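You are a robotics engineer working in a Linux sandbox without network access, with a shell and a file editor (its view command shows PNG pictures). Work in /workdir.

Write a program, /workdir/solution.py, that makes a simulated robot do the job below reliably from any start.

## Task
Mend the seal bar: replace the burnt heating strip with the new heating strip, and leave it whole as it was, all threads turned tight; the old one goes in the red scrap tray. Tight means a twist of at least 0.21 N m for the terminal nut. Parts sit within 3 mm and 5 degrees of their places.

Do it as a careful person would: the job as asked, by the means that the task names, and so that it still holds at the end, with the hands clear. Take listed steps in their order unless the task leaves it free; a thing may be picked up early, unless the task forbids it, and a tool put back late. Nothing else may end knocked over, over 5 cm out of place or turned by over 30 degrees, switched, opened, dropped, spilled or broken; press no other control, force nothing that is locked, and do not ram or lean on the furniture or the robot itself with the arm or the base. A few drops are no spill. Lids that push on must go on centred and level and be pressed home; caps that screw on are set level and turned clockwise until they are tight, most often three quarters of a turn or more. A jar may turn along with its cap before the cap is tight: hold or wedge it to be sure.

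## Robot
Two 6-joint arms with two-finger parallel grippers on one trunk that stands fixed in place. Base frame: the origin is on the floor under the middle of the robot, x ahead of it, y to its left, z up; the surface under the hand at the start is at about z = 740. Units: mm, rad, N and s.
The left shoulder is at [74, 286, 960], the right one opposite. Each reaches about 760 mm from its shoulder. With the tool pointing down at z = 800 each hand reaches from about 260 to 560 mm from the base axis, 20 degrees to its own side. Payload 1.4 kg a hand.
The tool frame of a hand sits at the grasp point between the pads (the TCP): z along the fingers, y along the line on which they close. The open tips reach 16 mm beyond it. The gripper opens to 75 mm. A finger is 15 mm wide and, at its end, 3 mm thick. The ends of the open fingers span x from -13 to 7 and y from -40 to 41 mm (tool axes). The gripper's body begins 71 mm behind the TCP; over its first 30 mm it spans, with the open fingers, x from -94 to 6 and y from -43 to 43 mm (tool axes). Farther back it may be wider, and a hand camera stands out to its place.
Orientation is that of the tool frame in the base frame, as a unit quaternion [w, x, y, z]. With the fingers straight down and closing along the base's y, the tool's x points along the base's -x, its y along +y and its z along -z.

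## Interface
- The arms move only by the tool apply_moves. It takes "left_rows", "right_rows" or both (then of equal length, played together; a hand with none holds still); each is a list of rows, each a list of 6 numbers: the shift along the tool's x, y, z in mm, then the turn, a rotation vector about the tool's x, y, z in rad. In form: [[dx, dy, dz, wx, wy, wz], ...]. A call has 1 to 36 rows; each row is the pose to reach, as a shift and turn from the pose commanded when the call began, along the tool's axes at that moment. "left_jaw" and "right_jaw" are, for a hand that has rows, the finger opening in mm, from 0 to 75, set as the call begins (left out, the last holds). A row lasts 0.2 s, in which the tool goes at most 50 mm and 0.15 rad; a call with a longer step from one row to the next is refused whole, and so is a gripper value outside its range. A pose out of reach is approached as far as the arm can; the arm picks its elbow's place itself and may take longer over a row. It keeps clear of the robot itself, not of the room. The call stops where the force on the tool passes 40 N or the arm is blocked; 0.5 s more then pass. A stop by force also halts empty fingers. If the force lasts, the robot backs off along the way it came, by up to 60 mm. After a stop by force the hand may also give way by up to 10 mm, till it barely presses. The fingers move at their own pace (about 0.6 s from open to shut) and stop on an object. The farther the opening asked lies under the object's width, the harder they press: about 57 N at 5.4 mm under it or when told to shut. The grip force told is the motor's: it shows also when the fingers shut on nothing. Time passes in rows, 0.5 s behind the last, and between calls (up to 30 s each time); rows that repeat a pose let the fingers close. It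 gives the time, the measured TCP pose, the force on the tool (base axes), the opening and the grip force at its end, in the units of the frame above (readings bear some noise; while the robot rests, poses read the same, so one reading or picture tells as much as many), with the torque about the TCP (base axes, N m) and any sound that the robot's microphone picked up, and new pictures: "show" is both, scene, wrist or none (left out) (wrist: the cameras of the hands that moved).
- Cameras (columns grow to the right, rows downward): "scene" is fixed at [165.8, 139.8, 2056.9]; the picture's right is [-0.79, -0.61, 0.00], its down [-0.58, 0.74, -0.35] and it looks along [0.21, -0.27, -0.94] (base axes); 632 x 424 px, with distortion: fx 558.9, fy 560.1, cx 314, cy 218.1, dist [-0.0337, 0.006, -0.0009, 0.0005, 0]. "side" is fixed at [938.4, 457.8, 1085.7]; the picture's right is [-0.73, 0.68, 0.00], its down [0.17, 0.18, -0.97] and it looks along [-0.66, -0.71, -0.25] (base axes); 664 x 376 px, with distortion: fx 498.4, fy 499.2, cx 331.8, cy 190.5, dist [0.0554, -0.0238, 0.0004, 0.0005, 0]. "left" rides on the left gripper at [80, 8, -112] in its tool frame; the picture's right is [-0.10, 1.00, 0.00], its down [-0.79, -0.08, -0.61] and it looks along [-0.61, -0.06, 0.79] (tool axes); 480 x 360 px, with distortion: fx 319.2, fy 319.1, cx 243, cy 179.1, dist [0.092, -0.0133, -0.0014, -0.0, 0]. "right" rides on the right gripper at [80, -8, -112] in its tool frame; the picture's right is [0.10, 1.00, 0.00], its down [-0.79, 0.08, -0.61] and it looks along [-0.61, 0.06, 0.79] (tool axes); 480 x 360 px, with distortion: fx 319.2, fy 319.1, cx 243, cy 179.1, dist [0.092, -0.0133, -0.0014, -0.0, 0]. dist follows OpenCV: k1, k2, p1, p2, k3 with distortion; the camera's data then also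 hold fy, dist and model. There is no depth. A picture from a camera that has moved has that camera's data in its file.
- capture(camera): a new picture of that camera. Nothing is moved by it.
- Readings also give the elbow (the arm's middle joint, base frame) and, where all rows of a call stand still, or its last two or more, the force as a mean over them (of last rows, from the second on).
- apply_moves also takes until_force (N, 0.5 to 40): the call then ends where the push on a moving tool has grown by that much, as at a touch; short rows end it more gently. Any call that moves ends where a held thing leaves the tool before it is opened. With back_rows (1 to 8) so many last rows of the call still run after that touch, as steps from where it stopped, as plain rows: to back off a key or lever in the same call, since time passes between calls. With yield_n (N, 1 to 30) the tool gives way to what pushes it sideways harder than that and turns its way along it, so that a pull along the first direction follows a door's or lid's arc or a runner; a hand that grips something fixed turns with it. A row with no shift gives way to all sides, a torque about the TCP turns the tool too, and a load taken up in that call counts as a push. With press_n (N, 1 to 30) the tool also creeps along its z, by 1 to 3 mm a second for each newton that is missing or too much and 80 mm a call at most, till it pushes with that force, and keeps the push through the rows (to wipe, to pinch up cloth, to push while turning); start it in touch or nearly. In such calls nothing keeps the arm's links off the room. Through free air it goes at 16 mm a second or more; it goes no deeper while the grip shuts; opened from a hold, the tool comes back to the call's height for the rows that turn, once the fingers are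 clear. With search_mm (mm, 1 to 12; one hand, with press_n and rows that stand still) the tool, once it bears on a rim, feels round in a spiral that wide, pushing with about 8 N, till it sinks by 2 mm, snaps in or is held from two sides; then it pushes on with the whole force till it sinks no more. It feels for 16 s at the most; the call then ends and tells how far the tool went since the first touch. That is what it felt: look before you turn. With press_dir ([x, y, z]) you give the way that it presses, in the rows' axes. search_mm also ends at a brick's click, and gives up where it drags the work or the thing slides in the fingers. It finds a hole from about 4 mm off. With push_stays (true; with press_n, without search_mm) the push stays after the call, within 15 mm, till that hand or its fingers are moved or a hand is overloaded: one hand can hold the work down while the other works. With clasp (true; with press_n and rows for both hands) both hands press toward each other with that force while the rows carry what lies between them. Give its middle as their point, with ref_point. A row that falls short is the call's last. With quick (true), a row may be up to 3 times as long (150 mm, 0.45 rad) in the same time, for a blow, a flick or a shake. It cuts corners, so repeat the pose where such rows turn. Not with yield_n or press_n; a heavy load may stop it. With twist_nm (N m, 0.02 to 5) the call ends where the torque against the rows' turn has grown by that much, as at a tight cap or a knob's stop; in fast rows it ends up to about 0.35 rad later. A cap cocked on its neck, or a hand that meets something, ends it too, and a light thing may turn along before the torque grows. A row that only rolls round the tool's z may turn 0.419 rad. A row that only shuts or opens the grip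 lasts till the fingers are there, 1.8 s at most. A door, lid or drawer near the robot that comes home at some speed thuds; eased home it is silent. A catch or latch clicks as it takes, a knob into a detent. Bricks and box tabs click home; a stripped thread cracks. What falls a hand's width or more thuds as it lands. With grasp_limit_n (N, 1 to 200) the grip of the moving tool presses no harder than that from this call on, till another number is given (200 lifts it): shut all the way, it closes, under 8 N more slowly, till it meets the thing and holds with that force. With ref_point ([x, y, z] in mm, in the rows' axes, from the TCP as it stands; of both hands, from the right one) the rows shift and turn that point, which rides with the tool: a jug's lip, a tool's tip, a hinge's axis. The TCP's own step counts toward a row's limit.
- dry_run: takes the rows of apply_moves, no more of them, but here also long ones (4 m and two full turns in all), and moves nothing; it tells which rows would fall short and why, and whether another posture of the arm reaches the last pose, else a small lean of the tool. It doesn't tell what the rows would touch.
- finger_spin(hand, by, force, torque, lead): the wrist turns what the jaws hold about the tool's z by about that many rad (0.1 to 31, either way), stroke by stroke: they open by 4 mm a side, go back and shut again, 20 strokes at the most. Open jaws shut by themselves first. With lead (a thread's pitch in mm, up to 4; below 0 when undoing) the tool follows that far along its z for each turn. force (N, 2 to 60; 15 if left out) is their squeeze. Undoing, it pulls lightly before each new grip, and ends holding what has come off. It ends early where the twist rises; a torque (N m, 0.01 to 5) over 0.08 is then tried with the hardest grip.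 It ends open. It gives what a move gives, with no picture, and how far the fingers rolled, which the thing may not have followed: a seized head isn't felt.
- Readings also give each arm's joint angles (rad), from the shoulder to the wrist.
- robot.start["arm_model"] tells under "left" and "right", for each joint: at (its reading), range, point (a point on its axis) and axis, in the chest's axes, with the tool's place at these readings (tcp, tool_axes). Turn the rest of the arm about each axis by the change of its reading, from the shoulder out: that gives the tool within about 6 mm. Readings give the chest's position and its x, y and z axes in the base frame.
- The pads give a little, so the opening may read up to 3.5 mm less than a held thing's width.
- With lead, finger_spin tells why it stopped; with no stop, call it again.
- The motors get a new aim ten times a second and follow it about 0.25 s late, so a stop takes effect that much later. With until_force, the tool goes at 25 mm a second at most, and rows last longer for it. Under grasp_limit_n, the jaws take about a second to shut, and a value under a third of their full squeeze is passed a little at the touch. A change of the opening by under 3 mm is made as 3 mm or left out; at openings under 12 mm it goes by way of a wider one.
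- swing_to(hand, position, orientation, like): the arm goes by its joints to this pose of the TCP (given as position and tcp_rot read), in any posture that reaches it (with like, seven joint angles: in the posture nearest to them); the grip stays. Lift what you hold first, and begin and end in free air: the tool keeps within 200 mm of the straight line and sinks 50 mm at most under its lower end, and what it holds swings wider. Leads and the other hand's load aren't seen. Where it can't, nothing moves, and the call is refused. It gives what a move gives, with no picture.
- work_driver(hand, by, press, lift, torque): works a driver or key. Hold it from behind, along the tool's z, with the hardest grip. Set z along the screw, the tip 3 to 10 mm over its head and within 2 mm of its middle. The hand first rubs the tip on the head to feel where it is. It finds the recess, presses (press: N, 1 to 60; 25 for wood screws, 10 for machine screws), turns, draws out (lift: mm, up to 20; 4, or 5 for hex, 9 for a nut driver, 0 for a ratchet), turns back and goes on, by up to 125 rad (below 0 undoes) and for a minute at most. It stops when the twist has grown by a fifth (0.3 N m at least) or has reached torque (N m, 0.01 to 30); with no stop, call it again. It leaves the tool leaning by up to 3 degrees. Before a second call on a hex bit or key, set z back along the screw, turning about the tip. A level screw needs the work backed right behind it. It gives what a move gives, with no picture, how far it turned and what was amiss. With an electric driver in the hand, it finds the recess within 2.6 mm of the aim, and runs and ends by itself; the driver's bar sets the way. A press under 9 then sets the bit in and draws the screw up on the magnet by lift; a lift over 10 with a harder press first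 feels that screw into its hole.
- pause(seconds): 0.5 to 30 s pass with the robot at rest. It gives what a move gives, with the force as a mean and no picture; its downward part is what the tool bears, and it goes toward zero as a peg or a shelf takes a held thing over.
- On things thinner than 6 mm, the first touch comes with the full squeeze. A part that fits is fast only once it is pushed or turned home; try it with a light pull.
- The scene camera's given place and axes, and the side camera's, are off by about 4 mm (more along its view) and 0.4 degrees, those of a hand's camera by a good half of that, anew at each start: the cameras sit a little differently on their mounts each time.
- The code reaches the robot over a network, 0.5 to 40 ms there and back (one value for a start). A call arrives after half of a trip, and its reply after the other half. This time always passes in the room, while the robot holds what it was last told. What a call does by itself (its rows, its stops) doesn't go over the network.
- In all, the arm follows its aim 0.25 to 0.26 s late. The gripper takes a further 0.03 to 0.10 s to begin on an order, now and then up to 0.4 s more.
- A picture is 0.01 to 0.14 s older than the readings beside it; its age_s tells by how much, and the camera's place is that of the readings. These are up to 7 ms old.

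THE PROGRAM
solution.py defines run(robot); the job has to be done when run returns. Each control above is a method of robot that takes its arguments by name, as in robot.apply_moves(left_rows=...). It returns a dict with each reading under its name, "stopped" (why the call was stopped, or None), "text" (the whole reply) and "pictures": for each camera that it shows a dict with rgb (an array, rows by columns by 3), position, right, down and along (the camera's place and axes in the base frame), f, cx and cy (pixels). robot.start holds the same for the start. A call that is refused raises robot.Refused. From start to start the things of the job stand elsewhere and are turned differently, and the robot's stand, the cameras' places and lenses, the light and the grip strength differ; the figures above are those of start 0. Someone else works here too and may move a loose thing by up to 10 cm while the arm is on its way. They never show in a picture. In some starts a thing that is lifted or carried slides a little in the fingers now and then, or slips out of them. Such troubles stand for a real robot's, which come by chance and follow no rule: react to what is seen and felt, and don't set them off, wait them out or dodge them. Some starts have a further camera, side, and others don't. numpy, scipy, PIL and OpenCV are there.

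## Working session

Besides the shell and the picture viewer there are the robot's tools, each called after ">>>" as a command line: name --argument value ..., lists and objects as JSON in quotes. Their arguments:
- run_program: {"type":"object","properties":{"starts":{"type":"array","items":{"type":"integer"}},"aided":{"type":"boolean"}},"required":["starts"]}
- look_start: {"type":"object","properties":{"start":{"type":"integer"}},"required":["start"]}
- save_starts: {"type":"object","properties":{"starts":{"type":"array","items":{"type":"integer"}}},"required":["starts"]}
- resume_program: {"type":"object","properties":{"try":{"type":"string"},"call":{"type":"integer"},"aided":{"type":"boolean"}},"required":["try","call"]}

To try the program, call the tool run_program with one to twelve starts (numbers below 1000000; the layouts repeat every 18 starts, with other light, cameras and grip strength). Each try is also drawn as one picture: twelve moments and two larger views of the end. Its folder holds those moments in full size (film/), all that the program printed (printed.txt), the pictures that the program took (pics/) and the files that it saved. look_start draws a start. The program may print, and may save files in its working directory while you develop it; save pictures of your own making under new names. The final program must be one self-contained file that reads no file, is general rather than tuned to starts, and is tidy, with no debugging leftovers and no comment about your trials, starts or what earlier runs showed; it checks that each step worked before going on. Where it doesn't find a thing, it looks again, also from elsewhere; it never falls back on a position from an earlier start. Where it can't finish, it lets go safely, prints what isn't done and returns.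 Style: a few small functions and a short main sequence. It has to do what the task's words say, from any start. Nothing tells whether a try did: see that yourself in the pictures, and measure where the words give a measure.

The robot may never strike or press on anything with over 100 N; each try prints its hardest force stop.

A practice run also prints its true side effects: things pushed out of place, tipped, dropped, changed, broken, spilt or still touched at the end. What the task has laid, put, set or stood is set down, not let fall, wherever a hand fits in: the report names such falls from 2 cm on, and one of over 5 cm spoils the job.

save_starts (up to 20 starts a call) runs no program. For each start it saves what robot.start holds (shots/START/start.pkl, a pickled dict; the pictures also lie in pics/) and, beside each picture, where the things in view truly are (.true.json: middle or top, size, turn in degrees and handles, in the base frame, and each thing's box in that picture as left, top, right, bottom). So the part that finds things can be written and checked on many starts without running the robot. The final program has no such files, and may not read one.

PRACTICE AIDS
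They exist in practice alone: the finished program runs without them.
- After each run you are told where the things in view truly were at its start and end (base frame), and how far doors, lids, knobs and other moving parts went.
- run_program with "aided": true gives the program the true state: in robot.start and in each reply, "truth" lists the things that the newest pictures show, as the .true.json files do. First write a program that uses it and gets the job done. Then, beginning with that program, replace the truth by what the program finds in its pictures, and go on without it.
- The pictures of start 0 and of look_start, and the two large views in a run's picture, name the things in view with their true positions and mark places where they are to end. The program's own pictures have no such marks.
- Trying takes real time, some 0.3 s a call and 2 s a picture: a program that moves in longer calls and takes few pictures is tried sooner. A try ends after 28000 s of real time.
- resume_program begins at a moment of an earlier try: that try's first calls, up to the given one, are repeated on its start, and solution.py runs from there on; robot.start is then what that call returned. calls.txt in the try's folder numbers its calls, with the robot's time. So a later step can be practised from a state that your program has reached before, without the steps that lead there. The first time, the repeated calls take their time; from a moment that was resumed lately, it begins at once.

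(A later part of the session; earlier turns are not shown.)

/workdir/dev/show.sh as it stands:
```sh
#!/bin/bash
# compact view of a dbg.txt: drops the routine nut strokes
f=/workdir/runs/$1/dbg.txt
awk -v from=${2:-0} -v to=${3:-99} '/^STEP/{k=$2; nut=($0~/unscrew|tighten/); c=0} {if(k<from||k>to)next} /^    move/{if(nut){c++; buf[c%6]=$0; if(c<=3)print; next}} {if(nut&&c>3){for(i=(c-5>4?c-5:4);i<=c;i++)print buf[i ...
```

```bash
cd /workdir && cat > dev/rec.sh <<'E'
#!/bin/bash
# recovery-related lines of steps $2..$3
/workdir/dev/show.sh $1 $2 $3 900 | grep -v -E "^    move|^    at|^  truth|^  fingers|File |^Traceback|^    [a-zA-Z^~]" | sed -E -e 's/\| jig [^|]*\|[^|]*\)//' -e 's/\| jig [0-9./]* unclear//' -e 's/\| seal bar [^|]*//' -e 's/\.0([],)])/\1/g' -e "s/'[a-z -]{9}', //g" -e 's/<(transfer|persist|retrieve|park|refit|scrap)//g' -e 's/ +/ /g' -e 's/, /,/g' -e 's/z-axis //' | grep -v -E "^ look [0-9]+ *$" | cut -c1-${4:-260}
E
chmod +x dev/rec.sh; grep -h DROP runs/038_*/dbg.txt | sed -E -e 's/\.0([],)])/\1/g' -e "s/'[a-z -]{9}', //g" -e 's/ +/ /g' -e 's/, /,/g'| sort -k2,3 -s | cut -c1-130; dev/rec.sh 038_start0 7 8 | head -60
```

```text
 DROP burnt strip at [ 391.8 -108.5 827.9] -> [([370,-77,746],-134,180)]
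 DROP burnt strip at [428.7 -52.1 827.3] -> [([388,-5,742],-135,180)]
 DROP burnt strip at [ 375.9 -136.1 820.8] -> [([368,-135,778],-135,0)]
 DROP burnt strip at [ 364.2 -203.8 821.9] -> [([369,-205,778],-135,0)]
 DROP burnt strip at [ 513.8 -125.8 823.3] -> [([509,-135,778],-135,0)]
 DROP cover at [ 511.4 -250.4 834.6] -> [([490,-214,750],-135,167)]
 DROP cover at [ 465.9 -115.7 829.8] -> [([452,-114,750],-134,170)]
 DROP cover at [514.9 -40. 799.9] -> [([506,-37,775],-90,0)]
 DROP cover at [ 419.9 -170. 830.7] -> [([398,-155,750],-133,11)]
 DROP cover at [ 475.5 -233.7 780.8] -> [([469,-230,762],-135,0)]
 DROP cover at [ 377.2 -215.7 830.3] -> [([405,-242,748],-137,180)]
 DROP cover at [ 451.4 -304.3 797.5] -> [([459,-307,762],-139,180)]
 DROP cover at [ 513. -126.9 795.2] -> [([508,-136,775],-135,0)]
 DROP cover at [ 592.5 -254.8 783.8] -> [([595,-264,760],-118,89)]
 DROP end clamp at [ 545.7 -100.1 817.5] -> [([545,-99,787],-136,0),([332,-312,787],45,0)]
 DROP end clamp at [ 323.7 -376.6 828.4] -> [([300,-418,747],134,0),([382,-450,747],-107,0)]
 DROP end clamp at [565.1 27.8 828.9] -> [([620,-149,747],-43,180),([333,-171,787],45,0)]
 DROP end clamp at [ 329.2 -178.3 827. ] -> [([291,-389,747],135,0),([332,-171,787],46,0)]
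 DROP end clamp at [ 442.4 -223. 828. ] -> [([405,115,787],-90,0),([484,-246,747],-16,180)]
 DROP end clamp at [403.4 114.7 828.6] -> [([354,-3,747],100,0),([484,-243,747],0,180)]
 DROP end clamp at [ 450.3 -309.7 823.8] -> [([506,115,787],-89,0),([450,-305,747],0,0)]
 DROP end clamp at [519.1 129.5 832.2] -> [([522,288,747],-104,0),([450,-307,747],1,0)]
 DROP end clamp at [485.6 -25.6 809.1] -> [([474,-28,787],-137,0),([261,-240,787],46,0)]
 DROP end clamp at [ 264. -247.3 825.9] -> [([292,-481,747],135,0),([261,-241,787],48,0)]
 DROP end clamp at [476.1 -93.4 811.4] -> [([477,-101,800],-117,13),([262,-311,787],45,0)]
 DROP end clamp at [ 252.1 -314.3 809.8] -> [([271,-574,747],112,0),([262,-311,787],46,0)]
 DROP end clamp at [345.4 -44.4 828.6] -> [([355,265,787],-91,0),([355,-37,787],89,0)]
 DROP end clamp at [626.3 -13.5 826.5] -> [([616,-27,787],-137,0),([403,-240,787],46,0)]
 DROP end clamp at [ 360.6 -204.1 827.3] -> [([411,-434,747],158,0),([379,-170,747],125,180)]
 DROP new strip at [ 440.6 -199.2 780.9] -> [([435,-196,756],-136,0)]
 DROP new strip at [ 418.9 -278.9 791.9] -> [([425,-279,756],-140,0)]
 DROP new strip at [ 513. -124.6 837.8] -> [([486,-96,744],-133,172)]
STEP 7 take off the cover n=227 t=0
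 plan 0.6s right lean 0 grip [-121.2 0. 18.7] to [ 556.7 -279.9 754. ] 47
 look 230 | cover 0.92 0.4 0.2 0.0 -0.3°
 look 232 | cover 0.88 0.2 0.1 0.0 0.0°
 look 236 | load 0.74(-0.4 -0.0 0.0|-0.1 -0.0 0.2) at [-145.6 0.9 89. ] far [142.3 0.5 86. ]
 DROP cover at [ 511.4 -250.4 834.6] -> [([490,-214,750],-135,167)]
 MISHAP 241 dropped put
 search cover 0.83 [ 482.8 -218.8 740. ] 44.6 | 0.49 [ 360. -133.4 740. ] 41.3 | 0.57 [ 366.8 -142.3 744. ] 41.0 | 0.48 [ 397.1 -100.9 740. ] 41.3 | 0.45 [ 404.2 -108.5 744. ] 40.7 | 0.47 [ 376.3 -119.1 740. ] 41.3 | 0.58 [ 383.8 -127.6 744. ] 41.0
 pin 247 6s | cover 0.89 1.6 -5.4 0.3 -0.2° pitch -0.9 [ 484.4 -224.2 740.3] yaw 44 [-20 23 95] astray {(0,0,1): 0.89,(0,1,0): 0.68,(0,-1,0): 0.86,(0,0,-1): 0.71} [([490,-214,750],-135,167)]
 pin 249 6s | cover 0.89 2.1 -2.2 0.9 0.3° pitch -0.8 [ 484.8 -224.6 740.9] yaw 44 [-21 23 95] astray {(0,0,1): 0.89,(0,1,0): 0.71,(0,-1,0): 0.87,(0,0,-1): 0.7} [([490,-214,750],-135,167)]
 plan 0.2s right lean 0 grip [-121.2 0. 18.7] to [ 556.7 -279.9 754. ] 47
 look 251 | cover 0.73 1.1 -0.1 -3.6 0.0°
 look 253 | cover 0.64 0.6 1.9 -0.9 0.1° pitch 0.5
 MISHAP 255 the fingers missed the cover take
 plan 0.2s right lean 12 grip [-123. 0. 18.4] to [ 556.7 -279.9 754. ] 47
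 look 261 | cover 0.77 6.2 -2.8 2.2 0.2° pitch 0.1
 look 263 | cover 0.75 -1.4 -0.1 -2.6 -0.2° pitch -2.3
 MISHAP 265 the fingers missed the cover take
 plan 0.3s right lean 30 grip [-125.6 0. 17.7] to [ 556.7 -279.9 754. ] 47
 look 269 | cover 0.72 5.2 -1.4 -0.1 4.3° pitch -0.4
 look 271 | cover 0.48 -1.7 -1.6 0.6 -0.0° pitch -3.3
 look 275 | load 0.45/0.45(-0.5 0.0 -0.0|0.2 -0.3 0.5)
 look 278 | load 0.51/0.52(-0.2 0.1 0.1|0.1 -0.2 0.3)
 look 283 | cover 0.45 -1.1 1.3 -0.0 0.4°
STEP 8 scrap the burnt strip n=283 t=0
 plan 0.4s right lean 0 grip [38.8 0. 11.7] to [372.3 -78.7 745. ] 41
 look 286 | burnt str 0.91 -0.7 -0.2 0.0 -0.1°
 look 288 | burnt str 0.93 0.3 -0.3 0.0 0.1°
 look 292 | load 0.94(-0.0 0.0 0.0|0.0 0.0 0.3) at [-2.2 -0.7 86.2]
 DROP burnt strip at [ 391.8 -108.5 827.9] -> [([370,-77,746],-134,180)]
 MISHAP 297 dropped put
 search burnt strip 0.51 [376.8 45.2 740. ] 45.0 | 0.50 [356. 24.3 740. ] 45.1 | 0.67 [ 383.7 -122.7 740. ] 41.4 | 0.65 [ 387.5 -129.8 764. ] 41.4 | 0.50 [446. 114.2 740. ] 44.7
 pin 305 1s | burnt str 0.87 13.4 -13.2 6.4 0.1° pitch -0.4 [ 397. -135.9 746.4] yaw 41 [ -1 2 100] astray {(0,0,1): 0.87} [([370,-77,746],-134,180)]
 pin 308 0s | burnt str 0.85 3.2 -2.6 0.0 0.1° [ 400.2 -138.6 740. ] yaw 42 [ 0 0 100] {(0,0,1): 0.85} [([370,-77,746],-134,180)]
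 plan 0.4s right lean 22 grip [95.6 0. 11.1] to [372.3 -78.7 745. ] 41
 MISHAP 312 the burnt strip is not seen at its place pin<look<approach
 look 312 | burnt str 0.00
 search burnt strip 0.50 [356. 24.1 740. ] 45.2 | 0.67 [ 383.9 -122.5 740. ] 41.4 | 0.65 [ 387.4 -129.9 764. ] 41.4 | 0.50 [374. 42.2 740. ] 45.1 | 0.51 [449.2 117.4 740. ] 44.7
 MISHAP 320 the burnt strip is not seen at its place pin<examine<find
 pin 320 2s | burnt str 0.06 [ 383.9 -122.5 740. ] yaw 41 [ 0 0 100] astray {(0,0,1): 0.06} [([370,-77,746],-134,180)]
 pin 323 1s | burnt str 0.51 2.5 9.3 -0.2 -0.4° pitch 0.1 [ 389.9 -120.6 739.8] yaw 41 [ 2 -2 100] astray {(0,0,1): 0.49} [([370,-77,746],-134,180)]
 MISHAP 325 the burnt strip is not seen at its place pin<examine<find
 pin 325 2s [ 389.9 -120.6 740. ] yaw 41 [ 0 0 100] astray {(0,0,1): 0.06} [([370,-77,746],-134,180)]
 MISHAP 328 the burnt strip is not seen at its place pin<examine<find
 pin 328 3s | burnt str 0.38 [449.2 117.4 740. ] yaw 45 [ 0 0 100] {(0,0,1): 0.39} [([370,-77,746],-134,180)]
 pin 330 2s | burnt str 0.47 2.8 0.1 0.0 -0.5° [358.8 24.3 740. ] yaw 45 [ 0 0 100] {(0,0,1): 0.47} [([370,-77,746],-134,180)]
 MISHAP 332 the burnt strip is not seen at its place pin<examine<find
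 pin 332 2s | burnt str 0.08 [358.8 24.3 740. ] yaw 45 [ 0 0 100] {(0,0,1): 0.08} [([370,-77,746],-134,180)]
 MISHAP 335 the burnt strip is not seen at its place pin<examine<find
 pin 335 2s | burnt str 0.17 [374. 42.2 740. ] yaw 45 [ 0 0 100] {(0,0,1): 0.17} [([370,-77,746],-134,180)]
 search burnt strip 0.51 [384.9 53.7 740. ] 44.8 | 0.51 [355.7 24.6 740. ] 44.9 | 0.51 [370.3 39.1 740. ] 44.8 | 0.51 [413.1 81.7 740. ] 44.7
 MISHAP 344 the burnt strip is not seen at its place pin<examine<find
 pin 344 1s | burnt str 0.17 [413.1 81.7 740. ] yaw 45 [ 0 0 100] {(0,0,1): 0.17} [([370,-77,746],-134,180)]
 MISHAP 346 the burnt strip is not seen at its place pin<examine<find
 pin 346 1s | burnt str 0.16 [384.9 53.7 740. ] yaw 45 [ 0 0 100] {(0,0,1): 0.16} [([370,-77,746],-134,180)]
 MISHAP 349 the burnt strip is not seen at its place pin<examine<find
 pin 349 0s | burnt str 0.22 [355.7 24.6 740. ] yaw 45 [ 0 0 100] {(0,0,1): 0.22} [([370,-77,746],-134,180)]
 MISHAP 351 the burnt strip is not seen at its place pin<examine<find
 pin 351 0s | burnt str 0.18 [370.3 39.1 740. ] yaw 45 [ 0 0 100] {(0,0,1): 0.17} [([370,-77,746],-134,180)]
 search burnt strip 0.51 [380.1 48.3 740. ] 45.0 | 0.50 [353. 21.2 740. ] 45.2 | 0.50 [460.5 128.5 740. ] 44.7 | 0.51 [445.8 114. 740. ] 44.7
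```

```bash
cd /workdir && dev/rec.sh 038_start1 8 8 200 | sed -n 6,19p; echo; dev/rec.sh 038_start2 6 6 230 | sed -n 5,40p; dev/rec.sh 038_start2 11 11 230 | head -9; echo;  dev/rec.sh 038_start5 5 5 230 | sed -n 5,14p
```

```text
 DROP burnt strip at [428.7 -52.1 827.3] -> [([388,-5,742],-135,180)]
 MISHAP 330 dropped put
 search burnt strip 0.38 [390. -10. 740.] 44.9 | 0.38 [ 514.7 -206.9 740. ] 50.7 | 0.50 [ 515. -192.4 770. ] 51.2 | 0.42 [ 489.1 -241.1 740. ] 52.3 | 0.50 [ 483.9 -231.1 770. ] 51.4 | 0.36 [ 529.5 -18
 MISHAP 337 the burnt strip is not seen at its place pin<examine<find
 pin 337 2s | burnt str 0.39 [ 483.9 -231.1 770. ] yaw 51 [ 0 0 100] astray {(0,0,1): 0.39} [([388,-5,742],-135,180)]
 MISHAP 339 the burnt strip is not seen at its place pin<examine<find
 pin 339 2s | burnt str 0.38 [ 515. -192.4 770. ] yaw 51 [ 0 0 100] astray {(0,0,1): 0.37} [([388,-5,742],-135,180)]
 MISHAP 341 the burnt strip is not seen at its place pin<examine<find
 pin 341 1s | burnt str 0.41 [ 527. -177.5 770. ] yaw 51 [ 0 0 100] astray {(0,0,1): 0.37} [([388,-5,742],-135,180)]
 MISHAP 343 the burnt strip is not seen at its place pin<examine<find
 pin 343 1s | burnt str 0.21 [ 489.1 -241.1 770. ] yaw 52 [ 0 0 100] astray {(0,0,1): 0.2} [([388,-5,742],-135,180)]
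 MISHAP 345 the burnt strip is not seen at its place pin<examine<find
 pin 345 1s | burnt str 0.44 [ 514.7 -206.9 770. ] yaw 51 [ 0 0 100] astray {(0,0,1): 0.35} [([388,-5,742],-135,180)]
 pin 348 0s | burnt str 0.60 0.1 1.6 0.0 -0.0° [390.1 -8.4 740. ] yaw 45 [ 0 0 100] {(0,0,1): 0.6} [([388,-5,742],-135,180)]

 DROP end clamp at [ 264. -247.3 825.9] -> [([292,-481,747],135,0),([261,-241,787],48,0)]
 MISHAP 208 dropped take
 search end clamp 0.84 [ 302. -488.3 740. ] 142.1 | 0.85 [ 302.3 -481.4 748. ] 142.1 | 0.61 [ 80.7 -600.1 740. ] 49.1 | 0.55 [ 109.6 -570.8 740. ] -137.1 | 0.52 [ 287. -473. 740.] 27.7 | 0.51 [ 287.1 -469. 744.5] 27.7
 MISHAP 212 the left arm cannot reach its goal track<move<goto
 MISHAP 212 the left arm cannot reach its goal track<move<goto
 pin 216 65s | end clamp 0.76 4.6 -12.7 0.9 15.7° pitch 1.1 [ 300.4 -488.5 740.9] yaw 133 [ 7 4 100] astray {(0,0,1): 0.76,(0,1,0): 0.51,(0,-1,0): 0.5,(0,0,-1): 0.72,(1,0,0): 0.67} [([292,-481,747],135,0),([261,-241,787],48,0)]
 pin 218 92s | end clamp 0.84 -1.1 -4.0 -9.7 -12.7° pitch 0.4 [ 300.8 -490.9 744.3] yaw 136 [ 2 1 100] astray {(0,0,1): 0.83,(0,1,0): 0.54,(0,-1,0): 0.49,(0,0,-1): 0.72,(1,0,0): 0.65} [([292,-481,747],135,0),([261,-241,787],48,0)]
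 tumble right lean -14 -> -14 to [ 327.4 -555.9 740.3] yaw 67 [ 1 -1 100]
 look 220 | end clamp 0.74 -0.5 1.8 0.2 -0.9° pitch -3.7
 look 222 | end clamp 0.70 -0.6 0.2 -1.5 0.0° pitch 0.1
 look 226 | load 0.78(-0.8 -0.2 0.4|0.0 0.1 -0.1)
 look 229 | load 0.73(-0.8 -0.2 0.5|0.0 0.1 -0.1)
 look 234 | end clamp 0.69 -0.4 -0.2 0.0 -0.1° pitch 0.4
 plan 0.2s right lean 0 grip [ 3.2 -0. 18.7] to [ 330. -550. 740.] 135
 look 237 | end clamp 0.77 0.8 -0.6 0.0 0.0° pitch 0.4
 look 239 | end clamp 0.73 -0.1 1.0 0.0 0.0° pitch 0.4
 look 243 | load 0.90(-0.6 -0.1 0.2|-0.1 0.3 0)
 look 246 | load 0.86(-0.5 -0.1 0.2|-0.0 0.0 0)
 look 251 | end clamp 0.74 -0.6 -0.0 0.0 0.0°
STEP 11 put a clamp back n=428 t=0
 plan 0.1s right lean 22 grip [ 6.4 -0. 18.1] to [486.3 -26.2 780. ] -135
 MISHAP 430 the end clamp is not seen at its place pin<look<approach
 look 430 | end clamp 0.03
 search end clamp 0.82 [ 331. -548.6 740. ] 142.1 | 0.82 [ 331.2 -542.6 746.5] 142.1 | 0.61 [ 80.7 -600.1 740. ] 49.1 | 0.58 [ 174.2 -249.1 740. ] -115.7 | 0.63 [ 318.5 -539.4 740. ] -22.5 | 0.65 [ 318.7 -535.6 744.9] -22.5
 MISHAP 434 the left arm cannot reach its goal track<move<goto
 !! 435 [('left hand out of reach,approached as far as the arm can',"row 12 (row 12: the arm would meet the robot's body; short by 36.0 mm and 0.105 rad)")]
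 pin 436 24s | end clamp 0.77 5.3 -0.3 0.0 -23.0° [ 182.4 -263. 753. ] yaw 56 [-83 55 0] {(0,0,1): 0.35,(0,1,0): 0.62,(0,-1,0): 0.76,(0,0,-1): 0.35,(1,0,0): 0.46} [([321,-541,747],135,0),([174,-250,753],55,90)]
 !! 437 [('left hand out of reach,approached as far as the arm can',"row 2 (row 2: the arm would meet the robot's body; short by 22.0 mm and 0.07 rad)")]

 DROP end clamp at [345.4 -44.4 828.6] -> [([355,265,787],-91,0),([355,-37,787],89,0)]
 MISHAP 147 dropped take
 search end clamp 0.43 [339. 281. 740.] -86.9 | 0.77 [346.7 265.5 794. ] -87.1 | 0.52 [ 279.1 -325.9 740. ] -8.0 | 0.61 [ 202.4 -327.5 740. ] -87.0 | 0.47 [ 298.1 -315.1 740. ] -137.0
 MISHAP 151 the left arm cannot reach its goal track<move<goto
 MISHAP 155 the end clamp is not seen at its place pin<examine<find
 pin 155 89s | end clamp 0.25 [ 279.1 -325.9 740. ] yaw -8 [ 0 0 100] {(0,0,1): 0.25,(0,1,0): 0.25,(0,-1,0): 0.27,(0,0,-1): 0.24,(1,0,0): 0.32} [([355,265,787],-91,0),([355,-37,787],89,0)]
 MISHAP 157 the end clamp is not seen at its place pin<examine<find
 pin 157 103s | end clamp 0.29 [ 299.9 -319.8 740. ] yaw 178 [ 0 0 100] {(0,0,1): 0.27,(0,1,0): 0.2,(0,-1,0): 0.21,(0,0,-1): 0.23,(1,0,0): 0.24} [([355,265,787],-91,0),([355,-37,787],89,0)]
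 search end clamp 0.43 [339. 281. 740.] -86.9 | 0.78 [346.8 265.4 794. ] -87.1 | 0.54 [164. 292. 740.] -129.9 | 0.51 [ 282.3 -325.9 740. ] -8.0 | 0.59 [131.8 301.2 740. ] 42.0
 !! 163 [('left hand out of reach,approached as far as the arm can',"row 8 (row 8: the arm would meet the robot's body; short by 8.0 mm and 0.052 rad)")]
```

```bash
cd /workdir && dev/rec.sh 038_start3 5 6 200 | grep -E "tumble|MISHAP|plan"; echo; dev/rec.sh 038_start6 1 3 200 | grep -B3 -A8 MISHAP | head -20; dev/rec.sh 038_start6 9 9 200 | sed -n 6,24p; echo; dev/rec.sh 038_start10 5 6 250 | grep -v "^ look" | head -34
```

```text
 plan 5.7s right lean 30 grip [ 7.6 -0. 17.7] to [540. -40. 740.] -158
 MISHAP 143 dropped take
 tumble right lean 48 -> 32 to [ 268. -585.3 741.3] yaw 67 [ -6 -5 100]
 plan 0.7s right lean 12 grip [ 5. -0. 18.4] to [ 270. -580. 740.] 112
 plan 0.7s right lean 0 grip [ 0.8 0. 18.7] to [ 330. -610. 740.] -90
 MISHAP 204 dropped take
 MISHAP 209 the left arm cannot reach its goal track<move<goto
 MISHAP 209 the left arm cannot reach its goal track<move<goto
 MISHAP 209 the left arm cannot reach its goal track<move<goto
 tumble right lean -30 -> -30 to [ 332.6 -544.1 740.4] yaw -113 [ -2 2 100]
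 MISHAP 227 stopped in row 15 (right hand): the arm was blocked (forearm on something outside); the commanded pose is now the measured one move<goto<put
 plan 1.4s right lean 0 grip [ 0.8 0. 18.7] to [ 330. -610. 740.] -90

 look 103 | terminal 0.82 0.1 -0.1 -1.2 -0.0°
 face right lean 0 19
 look 141 | terminal 0.72 0.2 0.2 -2.1 -0.0°
 MISHAP 141 the nut has not come up unscrew
 look 144 | terminal 0.77 -0.1 0.1 -0.1 0.0°
 look 146 | terminal 0.76 0.6 -0.4 -0.2 -0.0°
 look 148 | terminal 0.78 -0.4 -0.5 1.0 -0.0°
 look 150 | terminal 0.84 -0.1 -0.1 -0.5 -0.0°
 face right lean 0 19
 look 186 | terminal 0.71 -0.1 0.7 -1.1 -0.0°
 DROP new strip at [ 513. -124.6 837.8] -> [([486,-96,744],-133,172)]
 MISHAP 388 dropped thread
 search new strip 0.87 [491.9 -86.3 740. ] 47.2 | 0.44 [ 618.8 -125.7 740. ] -83.5 | 0.34 [ 507.9 -256.8 740. ] 20.8 | 0.36 [ 735. -402.2 740. ] -50.7
 pin 394 1s | new strip 0.92 2.2 0.9 -1.5 -0.1° pitch -1.1 [494.1 -85.4 742.5] yaw 47 [-17 18 97] astray {(0,0,1): 0.91} [([486,-96,744],-133,172)]
 pin 397 1s | new strip 0.91 -1.5 -1.4 2.1 0.3° pitch -0.6 [492.6 -86.8 742.1] yaw 47 [-14 15 98] astray {(0,0,1): 0.91} [([486,-96,744],-133,172)]
 plan 0.1s right lean 30 grip [-139.6 0. 9.7] to [ 514.4 -126.6 776. ] 45
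 look 400 | new strip 0.85 -2.6 -2.0 1.5 -0.0° pitch -0.7
 look 402 | new strip 0.79 0.9 1.1 -0.2 -0.0° pitch -0.2
 look 406 | load 0.64/0.71(-2.5 0.0 0.0|-0.2 0.2 -0.5)
 look 408 | load 0.56/0.67(-2.3 -0.0 0.0|-0.2 0.2 -0.4) at [-161.6 0.8 91.3] far [154.3 -2.3 97.1]
 look 410 | load 0.56/0.66(-2.3 -0.1 0.0|-0.2 0.2 -0.3) at [-161. 2.8 69.9] far [154.9 3.7 74.4]
 held 442 | load 0.55/0.63(-2.2 0.1 -0.1|-0.4 -0.0 -0.6)
 look 445 | new strip 0.38 1.1 -0.4 0.0 0.3°
 MISHAP 448 the far end of the new strip is not down check_far_end<thread
 far end 0.28 [ 0. 0.4 -0.1] | 0.62 [-0.6 2.8 35.9]
 plan 0.1s right lean 0 grip [-135.2 0. 10.7] to [ 514. -126.1 776. ] 45
 look 453 | new strip 0.65 -0.5 -1.2 0.0 -0.2°
 look 455 | new strip 0.61 -1.5 -1.0 -0.0 0.1°
 look 459 | load 0.20/0.75(-14.5 0.3 -0.5|0.1 0.0 -0.3) at [-148.4 -1.8 88.6] far [167.6 1. 85.4]

STEP 5 take off a clamp n=135 t=0
 plan 1.0s right lean 0 grip [ 0.8 0. 18.7] to [ 480. -250. 740.] -0
 DROP end clamp at [ 442.4 -223. 828. ] -> [([405,115,787],-90,0),([484,-246,747],-16,180)]
 MISHAP 151 dropped put
 search end clamp 0.65 [ 271.5 -630.4 740. ] -101.3 | 0.80 [ 476.7 -249.7 740. ] -15.2 | 0.69 [ 267.1 -563.8 740. ] -87.0 | 0.57 [ 267.4 -491.3 740. ] 85.1
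 pin 157 91s | end clamp 0.66 0.9 0.3 0.0 -17.3° [ 477.4 -251.1 740. ] yaw -18 [ 0 0 100] {(0,0,1): 0.66,(0,1,0): 0.33,(0,-1,0): 0.37,(0,0,-1): 0.73,(1,0,0): 0.34} [([405,115,787],-90,0),([484,-246,747],-16,180)]
 pin 159 95s | end clamp 0.69 -2.5 -2.5 0.0 28.8° [ 476.8 -250.8 740. ] yaw -19 [ 0 0 100] {(0,0,1): 0.67,(0,1,0): 0.32,(0,-1,0): 0.33,(0,0,-1): 0.73,(1,0,0): 0.33} [([405,115,787],-90,0),([484,-246,747],-16,180)]
 plan 0.7s right lean 0 grip [ 0.8 0. 18.7] to [ 480. -250. 740.] -0
STEP 6 take off a clamp n=175 t=0
 plan 0.5s left lean 0 grip [ 0.8 0. 18.7] to [330. 170. 740.] -23
 DROP end clamp at [403.4 114.7 828.6] -> [([354,-3,747],100,0),([484,-243,747],0,180)]
 MISHAP 189 dropped take
 search end clamp 0.65 [ 271.6 -630.3 740. ] -101.3 | 0.78 [ 477. -248.6 740. ] 6.1 | 0.79 [ 479.2 -243.4 754. ] 6.1 | 0.69 [ 267.2 -563.8 740. ] -87.0 | 0.57 [ 267.4 -491.4 740. ] 85.1
 MISHAP 195 the end clamp is not seen at its place pin<examine<find
 pin 195 86s | end clamp 0.38 [ 261.2 -568.9 740. ] yaw -12 [ 0 0 100] {(0,0,1): 0.38,(0,1,0): 0.3,(0,-1,0): 0.35,(0,0,-1): 0.34,(1,0,0): 0.31} [([354,-3,747],100,0),([484,-243,747],0,180)]
 MISHAP 197 the end clamp is not seen at its place pin<examine<find
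 pin 197 82s | end clamp 0.32 [ 271.6 -630.3 740. ] yaw -101 [ 0 0 100] {(0,0,1): 0.33,(0,1,0): 0.23,(0,-1,0): 0.22,(0,0,-1): 0.32,(1,0,0): 0.35} [([354,-3,747],100,0),([484,-243,747],0,180)]
 MISHAP 199 the end clamp is not seen at its place pin<examine<find
 pin 199 79s | end clamp 0.44 [ 260.4 -479.1 753. ] yaw 10 [ 17 -98 0] {(0,0,1): 0.37,(0,1,0): 0.44,(0,-1,0): 0.34,(0,0,-1): 0.37,(1,0,0): 0.42} [([354,-3,747],100,0),([484,-243,747],0,180)]
 search end clamp 0.65 [ 271.6 -630.5 740. ] -101.3 | 0.79 [ 477. -248.5 740. ] 6.1 | 0.79 [ 479.2 -243.4 754. ] 6.1 | 0.69 [ 267.2 -563.7 740. ] -87.0 | 0.58 [ 399.4 -650.7 740. ] 6.1
 MISHAP 206 the end clamp is not seen at its place pin<examine<find
 pin 206 94s | end clamp 0.36 [ 261.1 -568.8 740. ] yaw -12 [ 0 0 100] {(0,0,1): 0.34,(0,1,0): 0.28,(0,-1,0): 0.33,(0,0,-1): 0.31,(1,0,0): 0.3} [([354,-3,747],100,0),([484,-243,747],0,180)]
 MISHAP 208 the end clamp is not seen at its place pin<examine<find
 pin 208 50s | end clamp 0.32 [ 269.9 -630.4 740. ] yaw -86 [ 0 0 100] {(0,0,1): 0.33,(0,1,0): 0.22,(0,-1,0): 0.23,(0,0,-1): 0.33,(1,0,0): 0.33} [([354,-3,747],100,0),([484,-243,747],0,180)]
 MISHAP 210 the end clamp is not seen at its place pin<examine<find
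 pin 210 32s | end clamp 0.20 [ 399.4 -650.7 740. ] yaw 6 [ 0 0 100] {(0,0,1): 0.21,(0,1,0): 0.23,(0,-1,0): 0.23,(0,0,-1): 0.23,(1,0,0): 0.17} [([354,-3,747],100,0),([484,-243,747],0,180)]
 search end clamp 0.65 [ 271.6 -630.5 740. ] -101.3 | 0.78 [ 477. -248.6 740. ] 6.1 | 0.79 [ 479.1 -243.5 754. ] 6.1 | 0.69 [ 267.1 -563.8 740. ] -87.0 | 0.58 [ 395.5 -650.3 740. ] 178.1
 MISHAP 215 the end clamp is not seen at its place pin<examine<find
 pin 215 40s | end clamp 0.38 [ 261. -570.6 740. ] yaw 3 [ 0 0 100] {(0,0,1): 0.39,(0,1,0): 0.3,(0,-1,0): 0.33,(0,0,-1): 0.36,(1,0,0): 0.3} [([354,-3,747],100,0),([484,-243,747],0,180)]
 MISHAP 217 the end clamp is not seen at its place pin<examine<find
 pin 217 44s | end clamp 0.30 [ 271.6 -630.5 740. ] yaw -101 [ 0 0 100] {(0,0,1): 0.3,(0,1,0): 0.22,(0,-1,0): 0.24,(0,0,-1): 0.3,(1,0,0): 0.34} [([354,-3,747],100,0),([484,-243,747],0,180)]
 MISHAP 219 the end clamp is not seen at its place pin<examine<find
 pin 219 69s | end clamp 0.28 [ 395.5 -650.3 740. ] yaw 178 [ 0 0 100] {(0,0,1): 0.3,(0,1,0): 0.32,(0,-1,0): 0.31,(0,0,-1): 0.32,(1,0,0): 0.2} [([354,-3,747],100,0),([484,-243,747],0,180)]
 MISHAP 219 the end clamp is not to be seen find
```

```bash
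cd /workdir; ls; ls dev | head -100; wc -l dev/main.py; cat dev/sol.sh; cat solution.py
```

```text
dev
pics
runs
shots
solution.py
start0
view
__pycache__
bench.py
chain.py
core.py
dbg.py
e1.py
e2.py
e3.py
e4.py
ed.py
geo.json
geo.py
grid.py
job.py
kin.py
lib.py
main.py
main_033.py
main_037.py
main_v1.py
main_v2.py
main_v3.py
main_v4.py
mkbench.py
mkscenes.py
mont.py
old
ov.py
rec.sh
replay.py
show.sh
sol.sh
summ.py
t1.py
t10.py
t11.py
t12.py
t13.py
t14.py
t15.py
t16.py
t17.py
t18.py
t19.py
t2.py
t20.py
t21.py
t22.py
t23.py
t24.py
t25.py
t26.py
t27.py
t28.py
t29.py
t3.py
t30.py
t31.py
t4.py
t40.py
t41.py
t42.py
t43.py
t44.py
t45.py
t46.py
t47.py
t48.py
t5.py
t6.py
t7.py
t8.py
t9.py
vis.py
x1.py
zoom.py
1266 dev/main.py
#!/bin/bash
cat > /workdir/solution.py <<X
import sys
sys.path.insert(0,'/workdir/dev')
import dbg
def run(robot):
    dbg.go(robot$1)
X
date
import sys
sys.path.insert(0,'/workdir/dev')
import dbg
def run(robot):
    dbg.go(robot,drops=(5,6,7,8,9,10,11,12,13),until=14)
```

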